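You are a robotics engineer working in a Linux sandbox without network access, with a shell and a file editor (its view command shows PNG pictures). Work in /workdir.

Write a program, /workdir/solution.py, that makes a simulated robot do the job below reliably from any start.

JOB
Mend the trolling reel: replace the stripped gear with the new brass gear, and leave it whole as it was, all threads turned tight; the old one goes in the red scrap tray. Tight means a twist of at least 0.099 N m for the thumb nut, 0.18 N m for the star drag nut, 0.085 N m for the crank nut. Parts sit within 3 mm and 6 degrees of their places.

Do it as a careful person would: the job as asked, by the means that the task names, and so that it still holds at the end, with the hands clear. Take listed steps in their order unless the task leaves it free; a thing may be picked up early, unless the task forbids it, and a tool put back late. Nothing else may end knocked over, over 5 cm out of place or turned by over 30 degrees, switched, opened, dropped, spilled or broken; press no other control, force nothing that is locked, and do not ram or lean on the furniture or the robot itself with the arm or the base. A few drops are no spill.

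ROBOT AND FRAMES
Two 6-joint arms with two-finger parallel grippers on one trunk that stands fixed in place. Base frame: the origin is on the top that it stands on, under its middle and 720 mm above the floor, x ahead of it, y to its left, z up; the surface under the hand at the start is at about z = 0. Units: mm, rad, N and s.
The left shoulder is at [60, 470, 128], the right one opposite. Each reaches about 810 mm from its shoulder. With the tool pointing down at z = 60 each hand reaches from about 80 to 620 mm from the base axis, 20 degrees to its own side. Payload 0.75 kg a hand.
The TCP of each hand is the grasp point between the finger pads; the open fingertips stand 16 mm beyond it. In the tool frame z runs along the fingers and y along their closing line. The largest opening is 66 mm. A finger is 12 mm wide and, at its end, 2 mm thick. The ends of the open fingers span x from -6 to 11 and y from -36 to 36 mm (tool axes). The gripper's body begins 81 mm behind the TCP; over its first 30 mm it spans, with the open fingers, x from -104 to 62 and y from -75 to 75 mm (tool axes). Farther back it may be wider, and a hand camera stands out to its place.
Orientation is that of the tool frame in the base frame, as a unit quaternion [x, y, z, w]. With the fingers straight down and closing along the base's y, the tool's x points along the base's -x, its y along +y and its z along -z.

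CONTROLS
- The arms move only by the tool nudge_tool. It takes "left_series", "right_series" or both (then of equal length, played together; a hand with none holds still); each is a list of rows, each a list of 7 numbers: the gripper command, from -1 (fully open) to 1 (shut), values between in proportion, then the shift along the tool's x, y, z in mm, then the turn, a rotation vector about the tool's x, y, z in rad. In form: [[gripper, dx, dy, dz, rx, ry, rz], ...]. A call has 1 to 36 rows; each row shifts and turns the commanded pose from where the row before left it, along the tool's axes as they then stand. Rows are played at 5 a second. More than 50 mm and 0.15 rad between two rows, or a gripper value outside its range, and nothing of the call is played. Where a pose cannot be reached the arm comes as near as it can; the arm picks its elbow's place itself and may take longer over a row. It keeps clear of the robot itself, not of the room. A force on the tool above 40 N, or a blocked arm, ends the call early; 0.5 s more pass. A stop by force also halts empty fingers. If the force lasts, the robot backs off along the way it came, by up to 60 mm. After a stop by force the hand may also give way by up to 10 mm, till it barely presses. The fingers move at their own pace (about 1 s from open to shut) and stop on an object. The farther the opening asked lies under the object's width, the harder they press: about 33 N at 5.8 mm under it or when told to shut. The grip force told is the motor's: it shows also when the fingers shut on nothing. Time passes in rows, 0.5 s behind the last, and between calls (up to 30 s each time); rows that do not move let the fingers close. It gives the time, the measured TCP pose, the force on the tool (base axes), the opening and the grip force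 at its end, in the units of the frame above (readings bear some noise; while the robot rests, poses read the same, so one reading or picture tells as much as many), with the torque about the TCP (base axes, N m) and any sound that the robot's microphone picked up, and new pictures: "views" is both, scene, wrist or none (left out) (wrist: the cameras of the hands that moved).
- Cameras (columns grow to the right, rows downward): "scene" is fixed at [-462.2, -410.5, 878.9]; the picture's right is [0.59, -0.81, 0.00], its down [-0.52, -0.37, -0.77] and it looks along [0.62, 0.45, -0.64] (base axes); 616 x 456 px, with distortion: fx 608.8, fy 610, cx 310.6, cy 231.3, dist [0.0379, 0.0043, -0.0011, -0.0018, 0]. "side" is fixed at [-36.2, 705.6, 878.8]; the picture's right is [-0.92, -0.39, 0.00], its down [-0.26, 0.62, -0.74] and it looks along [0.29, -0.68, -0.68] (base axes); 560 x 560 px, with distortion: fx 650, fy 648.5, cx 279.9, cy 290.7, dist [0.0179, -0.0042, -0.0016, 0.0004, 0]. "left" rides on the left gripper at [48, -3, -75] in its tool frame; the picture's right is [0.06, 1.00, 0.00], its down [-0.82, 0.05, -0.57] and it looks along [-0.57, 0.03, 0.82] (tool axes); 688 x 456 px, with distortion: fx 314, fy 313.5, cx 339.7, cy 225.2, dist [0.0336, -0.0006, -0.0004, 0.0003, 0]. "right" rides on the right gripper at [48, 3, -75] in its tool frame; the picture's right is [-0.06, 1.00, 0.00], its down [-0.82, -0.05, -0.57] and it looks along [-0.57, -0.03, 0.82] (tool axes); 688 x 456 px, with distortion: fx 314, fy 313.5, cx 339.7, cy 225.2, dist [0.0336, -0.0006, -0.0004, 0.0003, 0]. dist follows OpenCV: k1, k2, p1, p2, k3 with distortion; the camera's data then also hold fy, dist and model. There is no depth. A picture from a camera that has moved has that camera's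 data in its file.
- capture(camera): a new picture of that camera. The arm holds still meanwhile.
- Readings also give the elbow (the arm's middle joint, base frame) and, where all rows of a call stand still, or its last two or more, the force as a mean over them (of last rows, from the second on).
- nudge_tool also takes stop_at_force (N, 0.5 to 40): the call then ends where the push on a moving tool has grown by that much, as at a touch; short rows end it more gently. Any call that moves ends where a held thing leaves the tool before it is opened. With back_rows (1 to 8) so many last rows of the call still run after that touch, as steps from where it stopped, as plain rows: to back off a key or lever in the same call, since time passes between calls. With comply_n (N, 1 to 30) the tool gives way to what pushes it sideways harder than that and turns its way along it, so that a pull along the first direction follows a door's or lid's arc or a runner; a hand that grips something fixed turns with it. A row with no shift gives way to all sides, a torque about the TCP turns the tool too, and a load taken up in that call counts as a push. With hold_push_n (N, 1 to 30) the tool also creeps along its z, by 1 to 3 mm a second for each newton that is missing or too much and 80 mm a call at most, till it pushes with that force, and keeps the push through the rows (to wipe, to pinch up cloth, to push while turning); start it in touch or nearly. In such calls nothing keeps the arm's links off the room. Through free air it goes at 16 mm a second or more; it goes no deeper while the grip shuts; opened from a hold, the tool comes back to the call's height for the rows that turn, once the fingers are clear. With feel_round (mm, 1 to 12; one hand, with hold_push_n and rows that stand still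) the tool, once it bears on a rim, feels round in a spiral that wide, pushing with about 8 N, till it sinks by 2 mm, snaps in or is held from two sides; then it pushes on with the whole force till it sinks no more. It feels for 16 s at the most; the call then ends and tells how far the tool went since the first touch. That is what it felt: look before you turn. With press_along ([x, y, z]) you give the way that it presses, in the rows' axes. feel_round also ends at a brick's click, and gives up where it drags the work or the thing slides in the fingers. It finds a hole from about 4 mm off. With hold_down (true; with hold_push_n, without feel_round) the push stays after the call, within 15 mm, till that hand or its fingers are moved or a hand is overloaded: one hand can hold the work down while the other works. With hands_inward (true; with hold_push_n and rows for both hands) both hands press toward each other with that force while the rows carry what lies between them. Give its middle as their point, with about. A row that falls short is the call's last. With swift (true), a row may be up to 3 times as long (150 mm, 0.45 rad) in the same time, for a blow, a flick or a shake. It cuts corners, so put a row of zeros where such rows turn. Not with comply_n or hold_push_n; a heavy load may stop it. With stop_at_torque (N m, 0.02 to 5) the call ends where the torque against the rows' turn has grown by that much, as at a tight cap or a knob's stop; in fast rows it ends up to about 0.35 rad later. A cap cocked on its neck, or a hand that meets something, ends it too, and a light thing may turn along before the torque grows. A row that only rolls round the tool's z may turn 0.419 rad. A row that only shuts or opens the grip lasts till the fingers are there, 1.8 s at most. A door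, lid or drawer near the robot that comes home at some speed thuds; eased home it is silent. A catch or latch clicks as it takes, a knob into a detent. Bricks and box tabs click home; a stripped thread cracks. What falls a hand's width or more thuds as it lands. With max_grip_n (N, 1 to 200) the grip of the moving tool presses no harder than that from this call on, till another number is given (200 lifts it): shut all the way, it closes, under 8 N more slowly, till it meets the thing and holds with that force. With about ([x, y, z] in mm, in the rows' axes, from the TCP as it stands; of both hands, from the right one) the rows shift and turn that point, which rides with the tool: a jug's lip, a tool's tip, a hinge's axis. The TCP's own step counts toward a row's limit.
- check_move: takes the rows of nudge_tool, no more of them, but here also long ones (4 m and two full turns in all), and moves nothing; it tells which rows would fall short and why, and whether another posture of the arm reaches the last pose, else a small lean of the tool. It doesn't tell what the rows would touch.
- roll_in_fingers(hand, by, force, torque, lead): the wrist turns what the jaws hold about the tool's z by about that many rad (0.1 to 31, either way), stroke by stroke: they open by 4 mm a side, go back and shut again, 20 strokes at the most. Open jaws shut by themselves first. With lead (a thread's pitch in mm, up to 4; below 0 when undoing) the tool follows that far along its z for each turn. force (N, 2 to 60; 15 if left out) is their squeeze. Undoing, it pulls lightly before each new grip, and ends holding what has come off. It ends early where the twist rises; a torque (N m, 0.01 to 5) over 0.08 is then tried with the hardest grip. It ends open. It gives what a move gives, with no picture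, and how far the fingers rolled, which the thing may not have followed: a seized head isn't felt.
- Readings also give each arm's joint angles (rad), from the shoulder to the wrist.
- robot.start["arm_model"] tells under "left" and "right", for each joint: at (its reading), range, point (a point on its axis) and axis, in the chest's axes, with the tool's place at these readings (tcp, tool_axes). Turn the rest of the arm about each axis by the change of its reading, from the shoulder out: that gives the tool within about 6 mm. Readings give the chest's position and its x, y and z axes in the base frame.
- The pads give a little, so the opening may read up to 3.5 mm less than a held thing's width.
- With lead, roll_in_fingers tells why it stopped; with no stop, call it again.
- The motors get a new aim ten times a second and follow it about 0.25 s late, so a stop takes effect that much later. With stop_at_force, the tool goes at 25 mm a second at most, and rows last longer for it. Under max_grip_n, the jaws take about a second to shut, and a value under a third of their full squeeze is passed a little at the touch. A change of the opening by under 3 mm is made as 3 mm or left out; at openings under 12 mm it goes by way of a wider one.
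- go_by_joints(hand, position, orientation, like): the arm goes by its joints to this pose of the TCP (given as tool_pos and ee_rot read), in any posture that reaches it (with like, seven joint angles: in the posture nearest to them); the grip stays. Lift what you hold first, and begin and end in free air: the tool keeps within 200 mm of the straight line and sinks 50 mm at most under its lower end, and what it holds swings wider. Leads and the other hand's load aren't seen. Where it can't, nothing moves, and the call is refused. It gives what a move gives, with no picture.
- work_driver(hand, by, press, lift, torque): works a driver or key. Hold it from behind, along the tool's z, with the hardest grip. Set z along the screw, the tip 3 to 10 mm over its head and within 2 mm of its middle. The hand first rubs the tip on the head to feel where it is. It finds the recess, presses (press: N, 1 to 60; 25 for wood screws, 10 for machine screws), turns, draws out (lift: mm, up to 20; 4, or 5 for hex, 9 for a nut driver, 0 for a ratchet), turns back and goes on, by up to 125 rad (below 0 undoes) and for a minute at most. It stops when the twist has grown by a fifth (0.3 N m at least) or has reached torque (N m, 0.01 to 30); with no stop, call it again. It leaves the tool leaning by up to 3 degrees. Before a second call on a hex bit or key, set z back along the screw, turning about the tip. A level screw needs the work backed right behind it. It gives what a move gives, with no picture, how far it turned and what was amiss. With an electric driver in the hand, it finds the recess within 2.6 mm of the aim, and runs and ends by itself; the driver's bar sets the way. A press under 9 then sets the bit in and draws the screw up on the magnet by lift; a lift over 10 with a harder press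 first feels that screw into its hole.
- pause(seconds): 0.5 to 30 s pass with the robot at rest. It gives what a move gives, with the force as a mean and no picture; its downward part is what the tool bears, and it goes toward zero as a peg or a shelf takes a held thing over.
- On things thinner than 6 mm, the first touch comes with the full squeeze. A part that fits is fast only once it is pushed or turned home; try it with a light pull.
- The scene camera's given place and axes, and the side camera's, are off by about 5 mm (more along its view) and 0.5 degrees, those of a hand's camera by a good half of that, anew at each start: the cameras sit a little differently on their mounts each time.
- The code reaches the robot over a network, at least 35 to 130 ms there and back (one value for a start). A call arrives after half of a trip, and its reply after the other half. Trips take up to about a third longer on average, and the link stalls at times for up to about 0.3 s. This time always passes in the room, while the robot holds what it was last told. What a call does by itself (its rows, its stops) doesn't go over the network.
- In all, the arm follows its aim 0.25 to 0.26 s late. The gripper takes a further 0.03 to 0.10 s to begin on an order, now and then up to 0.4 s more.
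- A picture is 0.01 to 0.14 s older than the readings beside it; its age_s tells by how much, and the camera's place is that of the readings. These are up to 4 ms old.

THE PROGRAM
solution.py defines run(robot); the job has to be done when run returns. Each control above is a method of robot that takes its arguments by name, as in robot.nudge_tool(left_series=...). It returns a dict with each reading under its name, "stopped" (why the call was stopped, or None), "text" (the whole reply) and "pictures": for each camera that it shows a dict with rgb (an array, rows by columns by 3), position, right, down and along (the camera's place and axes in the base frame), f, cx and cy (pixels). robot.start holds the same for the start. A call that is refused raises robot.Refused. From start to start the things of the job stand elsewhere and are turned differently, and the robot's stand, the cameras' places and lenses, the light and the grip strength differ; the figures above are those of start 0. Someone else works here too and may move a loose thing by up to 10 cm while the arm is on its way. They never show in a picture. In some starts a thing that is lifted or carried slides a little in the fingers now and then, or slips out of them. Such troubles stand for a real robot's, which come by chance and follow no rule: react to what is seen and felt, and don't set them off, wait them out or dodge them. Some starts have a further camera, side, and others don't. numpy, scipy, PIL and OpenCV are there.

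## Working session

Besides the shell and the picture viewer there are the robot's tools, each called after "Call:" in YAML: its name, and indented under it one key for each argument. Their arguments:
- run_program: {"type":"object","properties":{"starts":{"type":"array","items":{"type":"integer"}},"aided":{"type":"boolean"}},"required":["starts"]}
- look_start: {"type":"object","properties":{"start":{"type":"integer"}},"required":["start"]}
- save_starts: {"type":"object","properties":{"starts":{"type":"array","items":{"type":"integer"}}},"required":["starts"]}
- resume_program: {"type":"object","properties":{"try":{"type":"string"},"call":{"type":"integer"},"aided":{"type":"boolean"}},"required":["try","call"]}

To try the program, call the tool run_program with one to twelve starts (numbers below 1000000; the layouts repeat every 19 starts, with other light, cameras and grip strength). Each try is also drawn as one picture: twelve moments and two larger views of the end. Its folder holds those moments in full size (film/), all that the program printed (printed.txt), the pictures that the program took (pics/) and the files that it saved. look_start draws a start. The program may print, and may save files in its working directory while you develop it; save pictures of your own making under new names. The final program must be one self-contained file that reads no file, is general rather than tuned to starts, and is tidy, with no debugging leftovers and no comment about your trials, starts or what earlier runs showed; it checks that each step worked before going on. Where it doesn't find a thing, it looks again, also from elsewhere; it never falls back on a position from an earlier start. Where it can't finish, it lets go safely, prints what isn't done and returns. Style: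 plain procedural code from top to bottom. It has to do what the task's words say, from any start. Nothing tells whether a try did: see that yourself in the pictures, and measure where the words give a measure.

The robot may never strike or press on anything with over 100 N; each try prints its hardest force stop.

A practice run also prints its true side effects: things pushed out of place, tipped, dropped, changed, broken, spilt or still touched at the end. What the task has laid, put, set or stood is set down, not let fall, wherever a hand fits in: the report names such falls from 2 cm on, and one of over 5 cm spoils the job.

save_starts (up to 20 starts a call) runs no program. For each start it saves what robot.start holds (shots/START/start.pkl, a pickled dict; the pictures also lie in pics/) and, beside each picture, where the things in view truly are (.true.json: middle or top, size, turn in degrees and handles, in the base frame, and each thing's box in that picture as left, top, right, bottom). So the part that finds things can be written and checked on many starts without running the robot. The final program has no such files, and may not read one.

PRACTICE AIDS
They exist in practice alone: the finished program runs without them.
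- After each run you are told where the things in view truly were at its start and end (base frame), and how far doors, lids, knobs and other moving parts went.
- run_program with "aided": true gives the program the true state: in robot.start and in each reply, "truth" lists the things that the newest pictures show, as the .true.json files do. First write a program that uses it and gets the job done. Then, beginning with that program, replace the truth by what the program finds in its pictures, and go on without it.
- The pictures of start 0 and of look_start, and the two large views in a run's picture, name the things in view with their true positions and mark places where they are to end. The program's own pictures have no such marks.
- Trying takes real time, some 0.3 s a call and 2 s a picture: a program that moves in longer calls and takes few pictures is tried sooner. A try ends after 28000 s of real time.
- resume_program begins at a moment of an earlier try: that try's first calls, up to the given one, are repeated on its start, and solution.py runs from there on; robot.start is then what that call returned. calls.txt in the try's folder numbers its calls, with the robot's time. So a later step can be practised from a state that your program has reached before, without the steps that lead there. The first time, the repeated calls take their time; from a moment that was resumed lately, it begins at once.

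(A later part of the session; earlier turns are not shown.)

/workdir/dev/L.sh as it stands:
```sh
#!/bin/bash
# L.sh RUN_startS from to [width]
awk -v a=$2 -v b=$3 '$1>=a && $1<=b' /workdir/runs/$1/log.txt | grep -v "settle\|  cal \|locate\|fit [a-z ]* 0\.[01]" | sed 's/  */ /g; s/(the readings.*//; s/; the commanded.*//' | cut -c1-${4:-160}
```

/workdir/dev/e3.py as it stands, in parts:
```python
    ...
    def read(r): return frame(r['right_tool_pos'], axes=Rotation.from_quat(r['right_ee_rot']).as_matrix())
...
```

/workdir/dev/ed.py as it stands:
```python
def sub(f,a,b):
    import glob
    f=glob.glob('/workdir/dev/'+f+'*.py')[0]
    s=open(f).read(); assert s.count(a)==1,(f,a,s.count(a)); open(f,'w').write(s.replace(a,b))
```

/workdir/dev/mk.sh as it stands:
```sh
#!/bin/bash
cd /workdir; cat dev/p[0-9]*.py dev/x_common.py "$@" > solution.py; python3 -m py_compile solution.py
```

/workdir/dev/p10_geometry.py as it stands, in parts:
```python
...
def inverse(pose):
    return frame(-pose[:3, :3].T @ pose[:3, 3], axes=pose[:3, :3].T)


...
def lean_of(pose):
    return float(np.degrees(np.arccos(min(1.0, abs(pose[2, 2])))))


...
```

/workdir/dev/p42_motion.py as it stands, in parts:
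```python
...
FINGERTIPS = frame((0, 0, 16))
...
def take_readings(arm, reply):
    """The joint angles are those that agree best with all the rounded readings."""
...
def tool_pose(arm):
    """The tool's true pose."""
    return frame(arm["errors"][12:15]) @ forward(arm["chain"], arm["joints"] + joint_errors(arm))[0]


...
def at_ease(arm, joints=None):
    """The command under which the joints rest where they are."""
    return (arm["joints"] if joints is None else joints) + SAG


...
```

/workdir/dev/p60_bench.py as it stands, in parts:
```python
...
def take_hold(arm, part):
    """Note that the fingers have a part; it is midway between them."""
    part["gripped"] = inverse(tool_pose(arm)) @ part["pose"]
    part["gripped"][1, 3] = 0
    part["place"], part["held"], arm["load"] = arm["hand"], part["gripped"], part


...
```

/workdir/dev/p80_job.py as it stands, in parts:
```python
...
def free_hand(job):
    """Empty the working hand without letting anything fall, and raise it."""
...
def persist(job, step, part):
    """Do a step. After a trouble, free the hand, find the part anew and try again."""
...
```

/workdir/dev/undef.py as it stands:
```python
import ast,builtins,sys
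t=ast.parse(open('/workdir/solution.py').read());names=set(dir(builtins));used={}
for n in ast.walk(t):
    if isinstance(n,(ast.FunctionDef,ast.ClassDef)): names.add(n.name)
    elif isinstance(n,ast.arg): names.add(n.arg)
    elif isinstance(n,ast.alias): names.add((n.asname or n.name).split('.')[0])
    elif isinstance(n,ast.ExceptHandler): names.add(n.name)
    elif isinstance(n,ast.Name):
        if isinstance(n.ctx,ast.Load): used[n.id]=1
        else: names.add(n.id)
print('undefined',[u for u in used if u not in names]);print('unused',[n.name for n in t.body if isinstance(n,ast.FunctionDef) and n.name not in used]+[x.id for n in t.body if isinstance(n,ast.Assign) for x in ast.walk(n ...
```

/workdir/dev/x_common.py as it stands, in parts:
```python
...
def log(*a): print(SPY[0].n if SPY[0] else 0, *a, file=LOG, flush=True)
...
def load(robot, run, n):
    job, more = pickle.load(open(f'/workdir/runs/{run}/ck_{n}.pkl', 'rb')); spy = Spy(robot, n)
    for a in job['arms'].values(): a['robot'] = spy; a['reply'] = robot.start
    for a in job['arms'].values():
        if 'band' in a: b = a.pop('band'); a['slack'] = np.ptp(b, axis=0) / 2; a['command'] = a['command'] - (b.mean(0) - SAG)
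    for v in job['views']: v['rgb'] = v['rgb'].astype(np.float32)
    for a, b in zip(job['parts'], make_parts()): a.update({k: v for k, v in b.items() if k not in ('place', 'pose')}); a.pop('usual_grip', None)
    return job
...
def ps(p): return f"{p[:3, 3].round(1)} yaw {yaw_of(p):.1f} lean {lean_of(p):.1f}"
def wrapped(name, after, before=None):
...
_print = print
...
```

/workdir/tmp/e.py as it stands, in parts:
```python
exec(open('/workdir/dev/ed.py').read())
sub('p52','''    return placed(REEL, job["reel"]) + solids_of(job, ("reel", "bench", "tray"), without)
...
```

```bash
cd /workdir && cat > dev/e20.py <<'EOF'

wrapped('best_grip', lambda r, n, arm, job, part, pose: log('   best_grip', n, ps(r), 'lean %.0f' % lean_of(part['grip']), part['cramped']))
wrapped('sight', lambda r, n, view, job, part, *a, **k: log('   sight', part['name'], part['lying'], '%.2f' % r, ps(part['pose'])))
def run(robot):
    try:
        job = load(robot, '029_start14', 835); SPY[0].n = 854; arm = job['arm']; crank, nut = job['parts'][1], job['parts'][0]
        take_readings(arm, robot.start); arm['command'] = at_ease(arm); arm['grip'] = 1.0
        free_hand(job)
        crank['place'] = 'lost'
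        persist(job, refit, crank)
        persist(job, refit, nut)
    except Exception: log(traceback.format_exc()); _print(traceback.format_exc()[-300:])
EOF
dev/mk.sh dev/e20.py && python3 dev/undef.py; dev/L.sh 029_start14 836 875
```

```text
undefined []
unused ['snap']
841 fit crank 0.60 109 [ 134.4 -254.9 -0.2] yaw -29.7 lean 0.1 by [0.4 0.2 0. ] T [122.0, -259.0] z0.0 yaw -120.0 tilt 0
843 fit crank 0.75 186 [ 134.8 -254.6 -0.2] yaw -29.7 lean 0.1 by [0.4 0.3 0. ] T [122.0, -259.0] z0.0 yaw -120.0 tilt 0
852 grip t 1772.0 tip [ 136.8 -252.3 2.3] yaw 60.2 lean 0.3 w 18.6 33.0 F [-2.3, -2.7, -0.1] Tz 0.11 q6 0.29
853 < pick_up 18 None
853 > put_on crank right
854 # nudge_tool stopped in row 5 (right hand): the held thing left the tool
854 !!! Trouble: the crank has slipped out of the fingers.
854 > free_hand
857 < free_hand 3
857 > search crank
```

Call:
resume_program:
  try: "029_start14"
  call: 854
  aided: true

```text
start 14: the program ran to its end; ended at 2158 s after 174 calls; force stops 0; side effects: none; picture: runs/037_start14/film.png
truly, at the start (base frame, mm): new brass gear middle [81.0, -200.0, 8.0], turned -152.0 degrees; reel side cover middle [125.0, -10.0, 100.0], turned -90.0 degrees; reel crank middle [105.0, -10.0, 154.0], turned -90.0 degrees; thumb nut middle [133.0, 21.0, 113.0], turned -90.0 degrees; thumb nut middle [133.0, -41.0, 113.0], turned -90.0 degrees; star drag nut middle [105.0, -12.0, 123.0], turned -90.0 degrees; crank nut middle [105.0, -10.0, 153.0], turned -90.0 degrees; red scrap tray top [20.0, 128.0, 4.0], turned -105.0 degrees; reel leaflet middle [483.0, -129.0, 133.0], turned -93.0 degrees; rod handle leaflet middle [444.0, 730.0, 133.0], turned -90.0 degrees
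truly, at the end (base frame, mm): reel side cover middle [125.0, -10.0, 100.0], turned -90.0 degrees; reel crank middle [105.0, -10.0, 154.0], turned -90.0 degrees; thumb nut middle [133.0, 21.0, 113.0], turned 44.0 degrees; thumb nut middle [133.0, -41.0, 113.0], turned 74.0 degrees; star drag nut middle [107.0, -8.0, 123.0], turned 47.0 degrees; crank nut middle [105.0, -10.0, 153.0], turned 108.0 degrees; stripped gear middle [18.0, 127.0, 12.0], turned -105.0 degrees; red scrap tray top [20.0, 128.0, 4.0], turned -105.0 degrees; red scrap tray middle [20.0, 128.0, 13.0], turned -105.0 degrees; reel leaflet middle [483.0, -129.0, 133.0], turned -93.0 degrees; rod handle leaflet middle [444.0, 730.0, 133.0], turned -90.0 degrees
887 Trouble: the crank does not stand where it should.
```

```bash
cd /workdir && dev/L.sh 037_start14 854 1030 170 | head -90
```

```text
854 > free_hand
856 # nudge_tool heard: thud
857 < free_hand 3
857 > search crank
861 sight crank False 0.00 [ 135.6 -254.6 -0.2] yaw -29.6 lean 0.0
861 fit crank 0.94 74 [ 112.7 -246.1 2. ] yaw 148.8 lean 1.3 by [ 1.7 -2. 2. ] T [86.0, -241.0] z-1.0 yaw -121.0 tilt 93
861 sight crank True 0.94 [ 112.7 -246.1 2. ] yaw 148.8 lean 0.0
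861 < search 4 bench [ 112.7 -246.1 2. ] yaw 148.8 lean 0.0
861 > pick_up crank right
862 best_grip 1 [ 112.7 -246.1 2. ] yaw 148.8 lean 0.0 lean 40 False
866 fit crank 0.70 71 [ 112.3 -245.6 1.5] yaw 148.4 lean 0.4 by [-0.4 0.5 -0.5] T [86.0, -241.0] z-1.0 yaw -121.0 tilt 93
866 sight crank True 0.70 [ 112.3 -245.6 1.5] yaw 148.4 lean 0.0
868 fit crank 0.54 125 [ 113.2 -245.8 1.2] yaw 149.1 lean 0.8 by [-0.1 0.9 -0.3] T [86.0, -241.0] z-1.0 yaw -121.0 tilt 93
868 sight crank True 0.54 [ 113.2 -245.8 1.2] yaw 149.1 lean 0.0
872 grip t 1807.2 tip [ 118.5 -196.7 6.2] yaw 149.1 lean 40.1 w 16.2 32.7 F [0.8, -5.7, -0.3] Tz 0.13 q6 -0.47
873 < pick_up 12 None
875 spot [ 105. -150. 0.] yaw 60.0 lean 0.0
875 > set_down crank right
879 fit crank 0.22 52 [ 106.3 -149. 42.5] yaw 59.9 lean 2.2 by [0.5 0.8 1. ] T [54.0, -133.0] z41.0 yaw 150.0 tilt 0
879 held True [18.8 -0. 9.5] [-0.3 -0. 0. ] moved [0. 0. 0. 0. 0. 0.] w 16.2
881 push to 21.7 t 1829.6 tip [ 106.4 -146.8 22.4] yaw 60.3 lean 53.1 w 16.2 32.8 F [-3.3, -0.1, -5.0] Tz -0.11 q6 2.74
882 push to 19.5 t 1831.5 tip [ 107.3 -145.7 20.8] yaw 59.3 lean 53.1 w 16.2 32.7 F [0.2, 1.3, -3.9] Tz 0.04 q6 2.76
883 push to 17.3 t 1833.3 tip [ 106.9 -145.2 20.3] yaw 59.0 lean 53.5 w 16.2 33.1 F [1.6, -0.1, -2.3] Tz 0.2 q6 2.78
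887 sight crank False 0.00 [ 105.2 -148.4 -0.3] yaw 59.6 lean 0.0
887 !!! Trouble: the crank does not stand where it should.
887 > free_hand
890 < free_hand 3
890 > search crank
894 fit crank 0.99 66 [ 65.9 -128.4 0. ] yaw 59.8 lean 0.1 by [-1.4 0.1 0. ] T [54.0, -132.0] z0.0 yaw 150.0 tilt 0
894 fit crank 0.20 14 [52.1 17. 0. ] yaw 22.2 lean 0.0 by [0.3 0.8 0. ] T [54.0, -132.0] z0.0 yaw 150.0 tilt 0
894 sight crank False 0.99 [ 65.9 -128.4 0. ] yaw 59.8 lean 0.0
894 fit crank 0.31 20 [ 63.8 -128.2 -6.2] yaw 59.2 lean 0.4 by [ 4.3 6. -6.2] T [54.0, -132.0] z0.0 yaw 150.0 tilt 0
894 sight crank True 0.00 [ 105.2 -148.4 -0.3] yaw 59.6 lean 0.0
894 < search 4 bench [ 65.9 -128.4 0. ] yaw 59.8 lean 0.0
894 > pick_up crank right
895 best_grip 1 [ 65.9 -128.4 0. ] yaw -120.2 lean 0.0 lean 0 False
899 fit crank 0.73 134 [ 66.4 -127.6 0. ] yaw -120.2 lean 0.1 by [ 0.6 -0.3 0. ] T [54.0, -132.0] z0.0 yaw 150.0 tilt 0
899 sight crank False 0.73 [ 66.4 -127.6 0. ] yaw -120.2 lean 0.0
901 fit crank 0.84 200 [ 66.4 -127.3 0.1] yaw -120.2 lean 0.1 by [0.1 0.3 0. ] T [54.0, -132.0] z0.0 yaw 150.0 tilt 0
901 sight crank False 0.84 [ 66.4 -127.3 0.1] yaw -120.2 lean 0.0
908 push to 2.1 t 1880.5 tip [ 69.8 -127.9 1. ] yaw -29.9 lean 0.2 w 33.9 0.0 F [-0.4, 5.8, -0.3] Tz 0.01 q6 2.16
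909 push to -0.3 t 1882.1 tip [ 69.4 -127.6 0.6] yaw -30.0 lean 0.2 w 34.1 0.6 F [0.5, 1.2, -0.6] Tz -0.05 q6 2.17
910 push to -2.7 t 1883.9 tip [ 69.5 -127.3 0.6] yaw -29.9 lean 0.3 w 34.6 0.9 F [0.3, 2.4, 5.9] Tz 0.07 q6 2.16
911 grip t 1886.0 tip [ 68.9 -127. 0.8] yaw -30.0 lean 0.4 w 18.6 33.0 F [-0.5, -1.5, 0.5] Tz -0.09 q6 2.17
912 < pick_up 18 None
912 > put_on crank right
915 fit crank 0.88 292 [116.4 -6.2 192.3] yaw 0.1 lean 0.7 by [-0. -0.8 0.6] T [103.0, -10.0] z191.0 yaw -90.0 tilt 0
915 held True [2.7 0. 0.1] [0.5 0.1 0.4] moved [-0. -0.8 0.6 -0.1 -0. -0.2] w 18.6
920 fit crank 0.90 299 [118.1 -5.7 158.9] yaw 0.2 lean 0.5 by [-0. -0.7 0.6] T [105.0, -10.0] z157.0 yaw -90.0 tilt 1
920 held True [2.7 0. 0.1] [0.4 0.1 0.4] moved [-0. -0.7 0.6 -0. -0. -0.2] w 18.6
920 > slide_down crank right
921 push to 148.9 t 1909.5 tip [118.2 -2.6 147.4] yaw 90.2 lean 0.4 w 18.6 32.9 F [1.8, 11.6, 3.3] Tz 0.03 q6 -0.05
921 < slide_down 1 True
926 fit crank 0.89 298 [117.6 -5.8 148.2] yaw -0.0 lean 0.4 by [-0. -0.7 0.6] T [104.0, -10.0] z147.0 yaw -90.0 tilt 1
926 held True [2.6 0. 0.1] [0.4 0.1 0.4] moved [-0. -0.7 0.6 -0. 0. -0.2] w 18.6
927 swing -10.0 -> -3.0 t 1921.2 tip [117.8 -2.6 145.2] yaw 90.4 lean 0.3 w 18.6 33.1 F [0.3, -6.8, 10.7] Tz -0.01 q6 -0.05
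927 > slide_down crank right
928 push to 135.2 t 1923.6 tip [117.8 -2.7 142.3] yaw 90.5 lean 1.2 w 18.6 33.7 F [-0.8, -8.8, -0.9] Tz 0.0 q6 -0.05
929 swing -5.0 -> -2.7 t 1925.5 tip [118.1 -2.9 139.6] yaw 90.5 lean 0.8 w 18.6 33.3 F [1.1, -1.0, 9.4] Tz -0.01 q6 -0.05
931 < slide_down 4 True
933 < put_on 21 None
933 > check_seated crank right
935 fit crank 0.90 198 [118. -5.8 137.8] yaw 0.2 lean 0.3 by [0. 0.2 0.8] T [105.0, -10.0] z137.0 yaw -90.0 tilt 0
935 on pin True match 0.71
935 < check_seated 2 None
935 CHECKPOINT refit crank t 1935.0 20:11
935 > pick_up crank nut right
936 best_grip 1 [ 284.5 -195.5 -0.6] yaw 60.1 lean 0.0 lean 0 False
941 fit crank nut 0.80 49 [ 283.7 -196.5 -0.6] yaw 60.1 lean 0.1 by [ 0.7 0.5 -0. ] T [272.0, -200.0] z0.0 yaw -118.0 tilt 0
941 sight crank nut False 0.80 [ 283.7 -196.5 -0.6] yaw 60.1 lean 0.0
944 fit crank nut 0.78 64 [ 283.8 -196.1 -0.6] yaw 60.1 lean 0.1 by [ 1.1 1.4 -0. ] T [272.0, -200.0] z0.0 yaw -118.0 tilt 0
944 sight crank nut False 0.78 [ 283.8 -196.1 -0.6] yaw 60.1 lean 0.0
950 grip t 1961.3 tip [ 283.3 -195.5 5.9] yaw 60.2 lean 0.4 w 16.8 32.8 F [-2.0, -0.8, 0.1] Tz 0.04 q6 -0.09
951 < pick_up 16 None
951 > put_on crank nut right
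954 fit crank nut 0.69 31 [119.5 -6.7 185. ] yaw -105.0 lean 0.7 by [-0. -0.2 -0. ] T [106.0, -10.0] z185.0 yaw 77.0 tilt 1
954 held True [0.1 0.1 6.5] [0.4 0.1 0.1] moved [ 0.2 0.1 -0. -0. -0.1 0. ] w 16.8
960 fit crank nut 0.59 27 [117.4 -5.9 158.9] yaw -104.9 lean 0.7 by [-0.1 -0.1 -0. ] T [104.0, -10.0] z160.0 yaw 77.0 tilt 1
960 held True [ 0.3 -0.1 6.5] [0.3 0.2 0.1] moved [ 0.1 -0.1 -0. 0. -0. 0. ] w 16.8
970 fit crank nut 0.56 27 [117.4 -6.3 158.3] yaw -104.8 lean 0.7 by [-0. -0.2 -0. ] T [104.0, -10.0] z159.0 yaw 77.0 tilt 1
970 held True [0.2 0. 6.5] [0.3 0.2 0.1] moved [ 0.2 0. -0. 0. -0.1 0. ] w 16.8
971 swing -10.0 -> -7.3 t 2006.4 tip [118. -5.6 157.5] yaw -104.8 lean 0.8 w 16.0 33.0 F [0.1, -6.1, 3.8] Tz 0.02 q6 -2.92
971 > start_thread crank nut right
972 stroke True z150.4 t 2013.2 tip [118. -5.5 156.8] yaw -78.7 lean 0.9 w 16.0 33.3 F [0.0, -10.4, 1.5] Tz 0.05 q6 2.91
973 swing 9.0 -> -0.0 t 2014.6 tip [118.1 -5.6 156.8] yaw -78.7 lean 0.9 w 16.0 32.5 F [3.4, 24.5, -4.8] Tz -0.05 q6 2.91
974 < start_thread 3 True
976 < put_on 25 None
976 > screw_down crank nut right
980 grip t 2027.1 tip [118.3 -6.1 155.4] yaw -108.7 lean 0.2 w 16.6 23.2 F [0.0, 5.4, -0.6] Tz -0.04 q6 -2.85
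981 stroke True z149.4 t 2035.6 tip [118.2 -5.9 154.9] yaw -79.1 lean 0.2 w 16.5 22.9 F [0.7, 3.0, 0.3] Tz 0.07 q6 2.91
```

View /workdir/runs/037_start14/film.png

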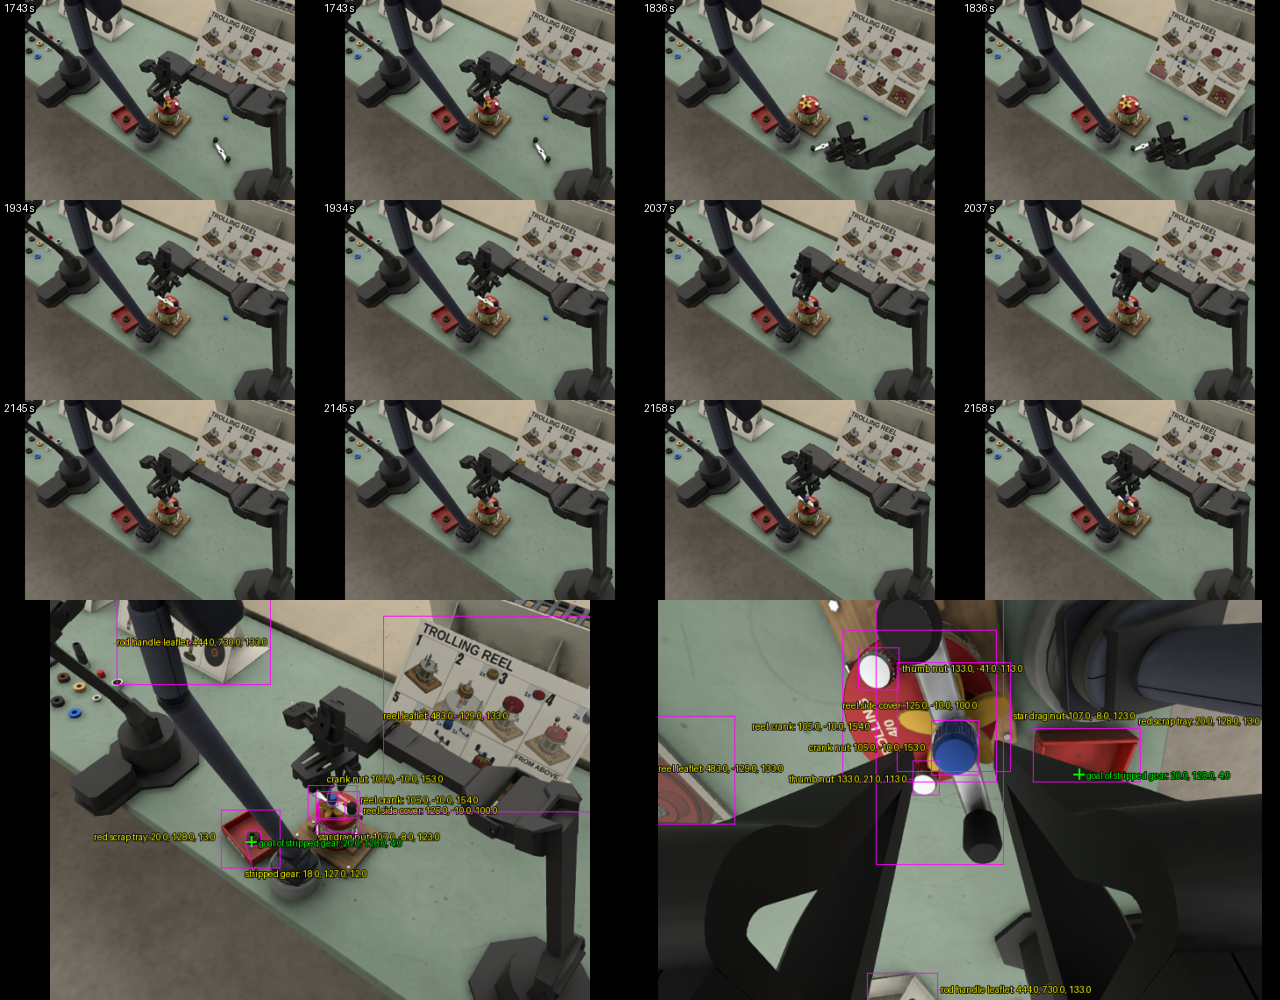

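```bash
cd /workdir && python3 - <<'EOF'
exec(open('/workdir/dev/ed.py').read())
sub('p60', '''    """Note that the fingers have a part; it is midway between them."""
    part["gripped"] = inverse(tool_pose(arm)) @ part["pose"]
    part["gripped"][1, 3] = 0
''', '''    """Note that the fingers have a part; what they grip is midway between them."""
    part["gripped"] = inverse(tool_pose(arm)) @ part["pose"]
    part["gripped"][1, 3] -= (part["gripped"] @ part["grip"] @ FINGERTIPS)[1, 3]
''')
EOF
dev/L.sh 037_start14 981 1030 170 | head -50
```

```text
981 stroke True z149.4 t 2035.6 tip [118.2 -5.9 154.9] yaw -79.1 lean 0.2 w 16.5 22.9 F [0.7, 3.0, 0.3] Tz 0.07 q6 2.91
988 grip t 2050.5 tip [118.4 -5. 155.7] yaw -109.1 lean 0.5 w 17.0 22.8 F [-1.0, -0.8, -0.4] Tz -0.01 q6 -2.85
989 stroke True z148.5 t 2057.0 tip [118. -5.1 154.8] yaw -79.2 lean 0.5 w 17.0 22.0 F [0.6, -6.4, -2.2] Tz 0.03 q6 2.91
993 grip t 2066.0 tip [118.5 -5.3 154.3] yaw -109.3 lean 0.3 w 16.3 23.5 F [2.0, 2.0, 0.4] Tz 0.06 q6 -2.84
994 stroke True z147.5 t 2070.8 tip [118.1 -5.1 153.5] yaw -79.0 lean 0.2 w 16.3 23.8 F [-1.1, -13.6, -7.6] Tz 0.07 q6 2.91
999 grip t 2082.3 tip [118.1 -6.3 153.4] yaw -109.0 lean 0.2 w 16.3 23.7 F [1.1, 4.5, 0.6] Tz -0.02 q6 -2.85
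1000 stroke True z146.6 t 2091.1 tip [118.3 -5.9 152.7] yaw -79.3 lean 0.1 w 16.2 23.4 F [0.2, -2.3, 0.8] Tz 0.05 q6 2.92
1007 grip t 2106.1 tip [118.2 -5.5 151.8] yaw -109.3 lean 0.2 w 16.8 32.9 F [-2.0, -6.0, -1.8] Tz -0.03 q6 -2.85
1009 stroke True z145.7 t 2122.1 tip [118.2 -5.7 151.1] yaw -79.3 lean 0.2 w 16.6 33.1 F [-1.8, -9.3, -2.1] Tz 0.06 q6 2.92
1015 grip t 2134.9 tip [118.5 -5.7 152.5] yaw -104.4 lean 0.2 w 16.3 32.8 F [0.1, -2.8, 0.3] Tz 0.03 q6 -2.93
1016 # nudge_tool stopped in row 32 (right hand): the torque grew by the amount asked
1016 stroke False z145.2 t 2142.2 tip [118.2 -6.9 152.2] yaw 82.0 lean 0.2 w 16.2 33.6 F [0.2, 4.0, 1.5] Tz -0.1 q6 0.10
1016 > tighten crank nut right
1020 grip t 2148.3 tip [118.3 -5.8 150. ] yaw 82.0 lean 0.1 w 16.3 32.9 F [0.7, 5.8, -0.1] Tz -0.01 q6 0.10
1025 twists 20/16.3 16/16.3 23/16.3 20/16.3
1025 < tighten 9 True
1026 < screw_down 50 None
1026 > check_seated crank nut right
1028 fit crank nut 0.64 38 [118.1 -6.1 144.2] yaw 77.2 lean 0.0 by [ 0.1 -0.1 -0.8] T [105.0, -10.0] z145.0 yaw 108.0 tilt 0
1028 on pin True match 0.75
1028 < check_seated 2 None
1028 CHECKPOINT refit crank nut t 2157.7 20:14
```

```bash
cd /workdir && dev/mk.sh && mkdir -p dev/old/v6 && cp dev/p[0-9]*.py dev/old/v6/ && cat dev/stats.py
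```

```text
import re,sys,glob,collections,numpy as np
pin=collections.defaultdict(list);held=collections.defaultdict(list);sight=collections.defaultdict(list);false=collections.defaultdict(list)
for f in sorted(sum([glob.glob(f'/workdir/runs/{r}*/log.txt') for r in sys.argv[1:]],[])):
    L=open(f).read().split('\n');fit=None;loc=None
    for i,l in enumerate(L):
        m=re.match(r'\d+\s+locate \[\(([-\d.]+)',l)
        if m: loc=float(m[1]);first=True;continue
        m=re.match(r'(\d+)\s+fit ([a-z ]+) ([\d.]+) (\d+) \[\s*([-\d.]+)\s+([-\d.]+)\s+([-\d.]+)\s*\].*?(?:T \[([-\d.]+), ([-\d.]+)\] z([-\d.]+) yaw ([-\d.]+).*)?$',l)
        if not m: continue
        name,share=m[2],float(m[3]);n=L[i+1]
        if 'on pin' in n: pin[name].append((float(n.split()[-1]),share,float(m[7])-float(m[10]) if m[10] else np.nan))
        elif ' held ' in n: held[name].append((share,float(m[7])-float(m[10]) if m[10] else np.nan))
        elif m[8]:
            d=np.hypot(float(m[5])-float(m[8]),float(m[6])-float(m[9]))
            (sight if d<(30 if 'cover' in name else 12) and abs(float(m[10]))<6 else false)[name].append((loc if first else 0,share));first=False
def show(t,D):
    print(t)
    for k,v in D.items():
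        v=np.array(v);print('  %-14s n=%3d'%(k,len(v)),*['| '+' '.join('%.2f'%x for x in np.nanpercentile(v[:,j],[0,10,50,90,100])) for j in range(v.shape[1])])
show('pin: match share dz',pin);show('held: share dz',held);show('sight: match share',sight);show('false: match share',false)
```

Call:
run_program:
  starts: [100,101,102,103,104,105,106,107,108,109,110,111]
  aided: true

```text
start 100: the program ran to its end; ended at 2241 s after 1072 calls; force stops 0; side effects: none; picture: runs/038_start100/film.png
truly, at the start (base frame, mm): new brass gear middle [98.0, -280.0, 8.0], turned 127.0 degrees; reel side cover middle [125.0, -60.0, 100.0], turned -90.0 degrees; reel crank middle [105.0, -60.0, 154.0], turned -90.0 degrees; thumb nut middle [133.0, -29.0, 113.0], turned -90.0 degrees; thumb nut middle [133.0, -91.0, 113.0], turned -90.0 degrees; star drag nut middle [105.0, -62.0, 123.0], turned -90.0 degrees; crank nut middle [105.0, -60.0, 153.0], turned -90.0 degrees; red scrap tray top [187.0, 145.0, 4.0], turned -99.0 degrees; reel leaflet middle [429.0, -178.0, 133.0], turned -81.0 degrees; rod handle leaflet middle [444.0, 680.0, 133.0], turned -90.0 degrees
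truly, at the end (base frame, mm): new brass gear middle [105.0, -60.0, 92.0], turned 126.0 degrees; reel side cover middle [125.0, -60.0, 100.0], turned -90.0 degrees; reel crank middle [105.0, -60.0, 154.0], turned 90.0 degrees; thumb nut middle [133.0, -29.0, 113.0], turned 92.0 degrees; thumb nut middle [133.0, -91.0, 113.0], turned 77.0 degrees; star drag nut middle [107.0, -58.0, 123.0], turned 44.0 degrees; crank nut middle [105.0, -60.0, 153.0], turned 80.0 degrees; stripped gear middle [185.0, 142.0, 12.0], turned -94.0 degrees; red scrap tray top [187.0, 145.0, 4.0], turned -99.0 degrees; rod handle leaflet middle [444.0, 680.0, 133.0], turned -90.0 degrees; reel leaflet middle [429.0, -178.0, 133.0], turned -81.0 degrees
928 Trouble: the crank has slipped out of the fingers.
1067 The reel is mended, and the old gear is in the scrap tray.

start 101: the program ran to its end; ended at 1168 s after 669 calls; force stops 0; side effects: none; picture: runs/038_start101/film.png
truly, at the start (base frame, mm): new brass gear middle [10.0, -143.0, 8.0], turned 8.0 degrees; reel side cover middle [125.0, -110.0, 100.0], turned -90.0 degrees; reel crank middle [105.0, -110.0, 154.0], turned -90.0 degrees; thumb nut middle [133.0, -79.0, 113.0], turned -90.0 degrees; thumb nut middle [133.0, -141.0, 113.0], turned -90.0 degrees; star drag nut middle [105.0, -112.0, 123.0], turned -90.0 degrees; crank nut middle [105.0, -110.0, 153.0], turned -90.0 degrees; red scrap tray top [166.0, 118.0, 4.0], turned -114.0 degrees; rod handle leaflet middle [444.0, 630.0, 133.0], turned -90.0 degrees; reel leaflet middle [481.0, -161.0, 133.0], turned -99.0 degrees; reel seat middle [176.0, 765.0, 36.0], turned -74.0 degrees
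truly, at the end (base frame, mm): new brass gear middle [38.0, -93.0, 8.0], turned 171.0 degrees; reel side cover middle [289.0, -157.0, 16.0], turned -90.0 degrees; reel crank middle [43.0, -231.0, 17.0], turned -30.0 degrees; thumb nut middle [194.0, -292.0, 9.0], turned -97.0 degrees; thumb nut middle [150.0, -259.0, 9.0], turned -123.0 degrees; star drag nut middle [284.0, -55.0, 7.0], turned -120.0 degrees; crank nut middle [193.0, -233.0, 8.0], turned -146.0 degrees; stripped gear middle [165.0, 114.0, 12.0], turned -115.0 degrees; red scrap tray top [166.0, 118.0, 4.0], turned -114.0 degrees; rod handle leaflet middle [444.0, 630.0, 133.0], turned -90.0 degrees; reel leaflet middle [481.0, -161.0, 133.0], turned -99.0 degrees
516 Trouble: the new gear has slipped out of the fingers.
531 Trouble: the new gear does not stand where it should.
556 Trouble: the right hand has no room for the new gear.
578 Trouble: the right hand has no room for the new gear.
599 Trouble: the right hand has no room for the new gear.
621 Trouble: the right hand has no room for the new gear.
643 Trouble: the right hand has no room for the new gear.
664 Trouble: the right hand has no room for the new gear.
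664 Stopped: giving up on the new gear. Not done: refit new gear, refit side cover, refit thumb nut, refit thumb nut, refit star drag nut, refit crank, refit crank nut

start 102: the program ran to its end; ended at 2255 s after 1094 calls; force stops 0; side effects: none; picture: runs/038_start102/film.png
truly, at the start (base frame, mm): new brass gear middle [101.0, -258.0, 8.0], turned -164.0 degrees; reel side cover middle [125.0, -110.0, 100.0], turned -90.0 degrees; reel crank middle [105.0, -110.0, 154.0], turned -90.0 degrees; thumb nut middle [133.0, -79.0, 113.0], turned -90.0 degrees; thumb nut middle [133.0, -141.0, 113.0], turned -90.0 degrees; star drag nut middle [105.0, -112.0, 123.0], turned -90.0 degrees; crank nut middle [105.0, -110.0, 153.0], turned -90.0 degrees; red scrap tray top [195.0, 133.0, 4.0], turned -54.0 degrees; rod handle leaflet middle [444.0, 630.0, 133.0], turned -90.0 degrees
truly, at the end (base frame, mm): new brass gear middle [105.0, -110.0, 92.0], turned 176.0 degrees; reel side cover middle [125.0, -110.0, 100.0], turned -90.0 degrees; reel crank middle [105.0, -110.0, 154.0], turned -94.0 degrees; thumb nut middle [133.0, -79.0, 113.0], turned 93.0 degrees; thumb nut middle [133.0, -141.0, 113.0], turned 72.0 degrees; star drag nut middle [103.0, -110.0, 123.0], turned -171.0 degrees; crank nut middle [105.0, -110.0, 153.0], turned 81.0 degrees; stripped gear middle [197.0, 131.0, 12.0], turned 133.0 degrees; red scrap tray top [195.0, 133.0, 4.0], turned -54.0 degrees; rod handle leaflet middle [444.0, 630.0, 133.0], turned -90.0 degrees
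800 Trouble: the star drag nut does not stand where it should.
1089 The reel is mended, and the old gear is in the scrap tray.

start 103: the program ran to its end; ended at 1966 s after 923 calls; force stops 0; side effects: none; picture: runs/038_start103/film.png
truly, at the start (base frame, mm): new brass gear middle [114.0, -142.0, 8.0], turned 86.0 degrees; reel side cover middle [125.0, -10.0, 100.0], turned -90.0 degrees; reel crank middle [105.0, -10.0, 154.0], turned -90.0 degrees; thumb nut middle [133.0, 21.0, 113.0], turned -90.0 degrees; star drag nut middle [105.0, -12.0, 123.0], turned -90.0 degrees; crank nut middle [105.0, -10.0, 153.0], turned -90.0 degrees; red scrap tray top [152.0, 165.0, 4.0], turned -116.0 degrees; reel leaflet middle [416.0, 6.0, 133.0], turned -72.0 degrees; red scrap tray middle [152.0, 165.0, 13.0], turned -116.0 degrees
truly, at the end (base frame, mm): new brass gear middle [105.0, -10.0, 92.0], turned 112.0 degrees; reel side cover middle [125.0, -10.0, 100.0], turned -90.0 degrees; reel crank middle [105.0, -10.0, 154.0], turned -90.0 degrees; thumb nut middle [133.0, 21.0, 113.0], turned 93.0 degrees; star drag nut middle [107.0, -8.0, 123.0], turned 45.0 degrees; crank nut middle [105.0, -10.0, 153.0], turned 72.0 degrees; stripped gear middle [150.0, 165.0, 12.0], turned -117.0 degrees; red scrap tray top [152.0, 165.0, 4.0], turned -116.0 degrees; red scrap tray middle [152.0, 165.0, 13.0], turned -116.0 degrees
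918 The reel is mended, and the old gear is in the scrap tray.

start 104: the program ran to its end; ended at 1987 s after 917 calls; force stops 0; side effects: none; picture: runs/038_start104/film.png
truly, at the start (base frame, mm): new brass gear middle [16.0, -96.0, 8.0], turned 19.0 degrees; reel side cover middle [125.0, -10.0, 100.0], turned -90.0 degrees; reel crank middle [105.0, -10.0, 154.0], turned -90.0 degrees; thumb nut middle [133.0, 21.0, 113.0], turned -90.0 degrees; thumb nut middle [133.0, -41.0, 113.0], turned -90.0 degrees; star drag nut middle [105.0, -12.0, 123.0], turned -90.0 degrees; crank nut middle [105.0, -10.0, 153.0], turned -90.0 degrees; red scrap tray top [39.0, 210.0, 4.0], turned -90.0 degrees; reel leaflet middle [326.0, -116.0, 133.0], turned -92.0 degrees; red scrap tray middle [39.0, 210.0, 13.0], turned -90.0 degrees
truly, at the end (base frame, mm): new brass gear middle [105.0, -10.0, 92.0], turned 112.0 degrees; reel side cover middle [125.0, -10.0, 100.0], turned -91.0 degrees; reel crank middle [105.0, -10.0, 154.0], turned -89.0 degrees; thumb nut middle [133.0, 21.0, 113.0], turned 64.0 degrees; thumb nut middle [133.0, -41.0, 113.0], turned 67.0 degrees; star drag nut middle [107.0, -8.0, 123.0], turned 44.0 degrees; crank nut middle [105.0, -10.0, 153.0], turned 57.0 degrees; stripped gear middle [37.0, 209.0, 12.0], turned 90.0 degrees; red scrap tray top [39.0, 210.0, 4.0], turned -90.0 degrees; reel leaflet middle [326.0, -116.0, 133.0], turned -92.0 degrees; rod handle leaflet middle [444.0, 730.0, 133.0], turned -90.0 degrees
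912 The reel is mended, and the old gear is in the scrap tray.

start 105: the program ran to its end; ended at 2215 s after 1061 calls; force stops 0; side effects: none; picture: runs/038_start105/film.png
truly, at the start (base frame, mm): new brass gear middle [148.0, -126.0, 8.0], turned -83.0 degrees; reel side cover middle [125.0, -10.0, 100.0], turned -90.0 degrees; reel crank middle [105.0, -10.0, 154.0], turned -90.0 degrees; thumb nut middle [133.0, 21.0, 113.0], turned -90.0 degrees; thumb nut middle [133.0, -41.0, 113.0], turned -90.0 degrees; star drag nut middle [105.0, -12.0, 123.0], turned -90.0 degrees; crank nut middle [105.0, -10.0, 153.0], turned -90.0 degrees; red scrap tray top [90.0, 189.0, 4.0], turned -57.0 degrees; reel leaflet middle [391.0, -41.0, 133.0], turned -73.0 degrees; red scrap tray middle [90.0, 189.0, 13.0], turned -57.0 degrees
truly, at the end (base frame, mm): new brass gear middle [105.0, -10.0, 92.0], turned -83.0 degrees; reel side cover middle [125.0, -9.0, 100.0], turned -90.0 degrees; reel crank middle [105.0, -10.0, 154.0], turned -90.0 degrees; thumb nut middle [133.0, 21.0, 113.0], turned 73.0 degrees; thumb nut middle [133.0, -41.0, 113.0], turned 77.0 degrees; star drag nut middle [107.0, -8.0, 123.0], turned 45.0 degrees; crank nut middle [105.0, -10.0, 153.0], turned 66.0 degrees; stripped gear middle [91.0, 186.0, 12.0], turned 124.0 degrees; red scrap tray top [90.0, 189.0, 4.0], turned -57.0 degrees; rod handle leaflet middle [444.0, 730.0, 133.0], turned -90.0 degrees
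417 Trouble: the thumb nut does not stand where it should.
572 Trouble: the side cover does not stand where it should.
1056 The reel is mended, and the old gear is in the scrap tray.

start 106: the program ran to its end; ended at 2169 s after 997 calls; force stops 0; side effects: none; picture: runs/038_start106/film.png
truly, at the start (base frame, mm): new brass gear middle [228.0, -207.0, 8.0], turned -160.0 degrees; reel side cover middle [125.0, -110.0, 100.0], turned -90.0 degrees; reel crank middle [105.0, -110.0, 154.0], turned -90.0 degrees; thumb nut middle [133.0, -79.0, 113.0], turned -90.0 degrees; thumb nut middle [133.0, -141.0, 113.0], turned -90.0 degrees; star drag nut middle [105.0, -112.0, 123.0], turned -90.0 degrees; crank nut middle [105.0, -110.0, 153.0], turned -90.0 degrees; red scrap tray top [136.0, 54.0, 4.0], turned -93.0 degrees; rod handle leaflet middle [444.0, 630.0, 133.0], turned -90.0 degrees; reel leaflet middle [420.0, -155.0, 133.0], turned -100.0 degrees
truly, at the end (base frame, mm): new brass gear middle [105.0, -110.0, 92.0], turned 140.0 degrees; reel side cover middle [125.0, -110.0, 100.0], turned -90.0 degrees; reel crank middle [105.0, -110.0, 154.0], turned -90.0 degrees; thumb nut middle [133.0, -79.0, 113.0], turned 100.0 degrees; thumb nut middle [133.0, -141.0, 113.0], turned 83.0 degrees; star drag nut middle [107.0, -108.0, 123.0], turned 44.0 degrees; crank nut middle [105.0, -110.0, 153.0], turned 84.0 degrees; stripped gear middle [135.0, 53.0, 12.0], turned -93.0 degrees; red scrap tray top [136.0, 54.0, 4.0], turned -93.0 degrees; rod handle leaflet middle [444.0, 630.0, 133.0], turned -90.0 degrees; reel leaflet middle [420.0, -155.0, 133.0], turned -100.0 degrees
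438 Trouble: the scrap tray does not stand where it should.
474 Trouble: the scrap tray does not stand where it should.
992 The reel is mended, and the old gear is in the scrap tray.

start 107: the program ran to its end; ended at 1995 s after 934 calls; force stops 0; side effects: none; picture: runs/038_start107/film.png
truly, at the start (base frame, mm): new brass gear middle [19.0, -171.0, 8.0], turned -33.0 degrees; reel side cover middle [125.0, -110.0, 100.0], turned -90.0 degrees; reel crank middle [105.0, -110.0, 154.0], turned -90.0 degrees; thumb nut middle [133.0, -79.0, 113.0], turned -90.0 degrees; thumb nut middle [133.0, -141.0, 113.0], turned -90.0 degrees; star drag nut middle [105.0, -112.0, 123.0], turned -90.0 degrees; crank nut middle [105.0, -110.0, 153.0], turned -90.0 degrees; red scrap tray top [112.0, 102.0, 4.0], turned -89.0 degrees; rod handle leaflet middle [444.0, 630.0, 133.0], turned -90.0 degrees; reel leaflet middle [433.0, -137.0, 133.0], turned -88.0 degrees; reel seat middle [176.0, 765.0, 36.0], turned -74.0 degrees; blue trim ring middle [40.0, 633.0, 4.0], turned -121.0 degrees
truly, at the end (base frame, mm): new brass gear middle [105.0, -110.0, 92.0], turned 177.0 degrees; reel side cover middle [125.0, -110.0, 100.0], turned -90.0 degrees; reel crank middle [105.0, -110.0, 154.0], turned -90.0 degrees; thumb nut middle [133.0, -79.0, 113.0], turned 85.0 degrees; thumb nut middle [133.0, -141.0, 113.0], turned 64.0 degrees; star drag nut middle [107.0, -108.0, 123.0], turned 45.0 degrees; crank nut middle [105.0, -110.0, 153.0], turned 40.0 degrees; stripped gear middle [112.0, 102.0, 12.0], turned -89.0 degrees; red scrap tray top [112.0, 102.0, 4.0], turned -89.0 degrees; rod handle leaflet middle [444.0, 630.0, 133.0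], turned -90.0 degrees; reel leaflet middle [433.0, -137.0, 133.0], turned -88.0 degrees
929 The reel is mended, and the old gear is in the scrap tray.

start 108: the program ran to its end; ended at 2070 s after 984 calls; force stops 0; side effects: none; picture: runs/038_start108/film.png
truly, at the start (base frame, mm): new brass gear middle [199.0, -6.0, 8.0], turned 144.0 degrees; reel side cover middle [125.0, -110.0, 100.0], turned -90.0 degrees; reel crank middle [105.0, -110.0, 154.0], turned -90.0 degrees; thumb nut middle [133.0, -79.0, 113.0], turned -90.0 degrees; thumb nut middle [133.0, -141.0, 113.0], turned -90.0 degrees; star drag nut middle [105.0, -112.0, 123.0], turned -90.0 degrees; crank nut middle [105.0, -110.0, 153.0], turned -90.0 degrees; red scrap tray top [44.0, 165.0, 4.0], turned -122.0 degrees; rod handle leaflet middle [444.0, 630.0, 133.0], turned -90.0 degrees; reel leaflet middle [386.0, -100.0, 133.0], turned -103.0 degrees; reel seat middle [176.0, 765.0, 36.0], turned -74.0 degrees
truly, at the end (base frame, mm): new brass gear middle [105.0, -110.0, 92.0], turned 95.0 degrees; reel side cover middle [125.0, -109.0, 100.0], turned -90.0 degrees; reel crank middle [105.0, -110.0, 154.0], turned -90.0 degrees; thumb nut middle [133.0, -79.0, 113.0], turned 88.0 degrees; thumb nut middle [133.0, -141.0, 113.0], turned 88.0 degrees; star drag nut middle [107.0, -111.0, 123.0], turned -28.0 degrees; crank nut middle [105.0, -110.0, 153.0], turned 92.0 degrees; stripped gear middle [45.0, 164.0, 12.0], turned -106.0 degrees; red scrap tray top [44.0, 165.0, 4.0], turned -122.0 degrees; rod handle leaflet middle [444.0, 630.0, 133.0], turned -90.0 degrees
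762 Trouble: the fingers did not close on the star drag nut.
979 The reel is mended, and the old gear is in the scrap tray.

start 109: the program ran to its end; ended at 2040 s after 976 calls; force stops 0; side effects: none; picture: runs/038_start109/film.png
truly, at the start (base frame, mm): new brass gear middle [81.0, -200.0, 8.0], turned -152.0 degrees; reel side cover middle [125.0, -10.0, 100.0], turned -90.0 degrees; reel crank middle [105.0, -10.0, 154.0], turned -90.0 degrees; thumb nut middle [133.0, 21.0, 113.0], turned -90.0 degrees; thumb nut middle [133.0, -41.0, 113.0], turned -90.0 degrees; star drag nut middle [105.0, -12.0, 123.0], turned -90.0 degrees; crank nut middle [105.0, -10.0, 153.0], turned -90.0 degrees; red scrap tray top [20.0, 128.0, 4.0], turned -105.0 degrees; reel leaflet middle [483.0, -129.0, 133.0], turned -93.0 degrees; rod handle leaflet middle [444.0, 730.0, 133.0], turned -90.0 degrees
truly, at the end (base frame, mm): new brass gear middle [105.0, -10.0, 92.0], turned -158.0 degrees; reel side cover middle [125.0, -10.0, 100.0], turned -91.0 degrees; reel crank middle [105.0, -10.0, 154.0], turned -90.0 degrees; thumb nut middle [133.0, 21.0, 113.0], turned 72.0 degrees; thumb nut middle [133.0, -41.0, 113.0], turned 76.0 degrees; star drag nut middle [107.0, -8.0, 123.0], turned 44.0 degrees; crank nut middle [105.0, -10.0, 153.0], turned 90.0 degrees; stripped gear middle [17.0, 122.0, 12.0], turned -106.0 degrees; red scrap tray top [20.0, 128.0, 4.0], turned -105.0 degrees; rod handle leaflet middle [444.0, 730.0, 133.0], turned -90.0 degrees; reel leaflet middle [483.0, -129.0, 133.0], turned -93.0 degrees
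570 Trouble: the thumb nut does not stand where it should.
971 The reel is mended, and the old gear is in the scrap tray.

start 110: the program ran to its end; ended at 1984 s after 948 calls; force stops 0; side effects: none; picture: runs/038_start110/film.png
truly, at the start (base frame, mm): new brass gear middle [0.0, -332.0, 8.0], turned 74.0 degrees; reel side cover middle [125.0, -110.0, 100.0], turned -90.0 degrees; reel crank middle [105.0, -110.0, 154.0], turned -90.0 degrees; thumb nut middle [133.0, -79.0, 113.0], turned -90.0 degrees; thumb nut middle [133.0, -141.0, 113.0], turned -90.0 degrees; star drag nut middle [105.0, -112.0, 123.0], turned -90.0 degrees; crank nut middle [105.0, -110.0, 153.0], turned -90.0 degrees; red scrap tray top [123.0, 137.0, 4.0], turned -95.0 degrees; rod handle leaflet middle [444.0, 630.0, 133.0], turned -90.0 degrees; reel leaflet middle [345.0, -86.0, 133.0], turned -99.0 degrees; reel seat middle [176.0, 765.0, 36.0], turned -74.0 degrees; blue trim ring middle [40.0, 633.0, 4.0], turned -121.0 degrees
truly, at the end (base frame, mm): new brass gear middle [105.0, -110.0, 92.0], turned -22.0 degrees; reel side cover middle [125.0, -110.0, 100.0], turned -90.0 degrees; reel crank middle [105.0, -110.0, 154.0], turned -90.0 degrees; thumb nut middle [133.0, -79.0, 113.0], turned 46.0 degrees; thumb nut middle [133.0, -141.0, 113.0], turned 48.0 degrees; star drag nut middle [105.0, -112.0, 123.0], turned -99.0 degrees; crank nut middle [105.0, -110.0, 153.0], turned 36.0 degrees; stripped gear middle [123.0, 136.0, 12.0], turned -94.0 degrees; red scrap tray top [123.0, 137.0, 4.0], turned -95.0 degrees; rod handle leaflet middle [444.0, 630.0, 133.0], turned -90.0 degrees; reel leaflet middle [345.0, -86.0, 133.0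], turned -99.0 degrees
943 The reel is mended, and the old gear is in the scrap tray.

start 111: the program ran to its end; ended at 1864 s after 879 calls; force stops 0; side effects: none; picture: runs/038_start111/film.png
truly, at the start (base frame, mm): new brass gear middle [238.0, -98.0, 8.0], turned -79.0 degrees; reel side cover middle [125.0, -110.0, 100.0], turned -90.0 degrees; reel crank middle [105.0, -110.0, 154.0], turned -90.0 degrees; thumb nut middle [133.0, -79.0, 113.0], turned -90.0 degrees; thumb nut middle [133.0, -141.0, 113.0], turned -90.0 degrees; star drag nut middle [105.0, -112.0, 123.0], turned -90.0 degrees; crank nut middle [105.0, -110.0, 153.0], turned -90.0 degrees; red scrap tray top [157.0, 59.0, 4.0], turned -120.0 degrees; rod handle leaflet middle [444.0, 630.0, 133.0], turned -90.0 degrees; reel leaflet middle [400.0, -77.0, 133.0], turned -84.0 degrees; reel seat middle [176.0, 765.0, 36.0], turned -74.0 degrees; blue trim ring middle [40.0, 633.0, 4.0], turned -121.0 degrees
truly, at the end (base frame, mm): new brass gear middle [105.0, -110.0, 92.0], turned -168.0 degrees; reel side cover middle [125.0, -110.0, 100.0], turned -90.0 degrees; reel crank middle [105.0, -110.0, 154.0], turned -90.0 degrees; thumb nut middle [133.0, -79.0, 113.0], turned 101.0 degrees; thumb nut middle [133.0, -141.0, 113.0], turned 65.0 degrees; star drag nut middle [107.0, -108.0, 123.0], turned 45.0 degrees; crank nut middle [105.0, -110.0, 153.0], turned 73.0 degrees; stripped gear middle [157.0, 60.0, 12.0], turned 60.0 degrees; red scrap tray top [157.0, 59.0, 4.0], turned -120.0 degrees; rod handle leaflet middle [444.0, 630.0, 133.0], turned -90.0 degrees
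874 The reel is mended, and the old gear is in the scrap tray.
```

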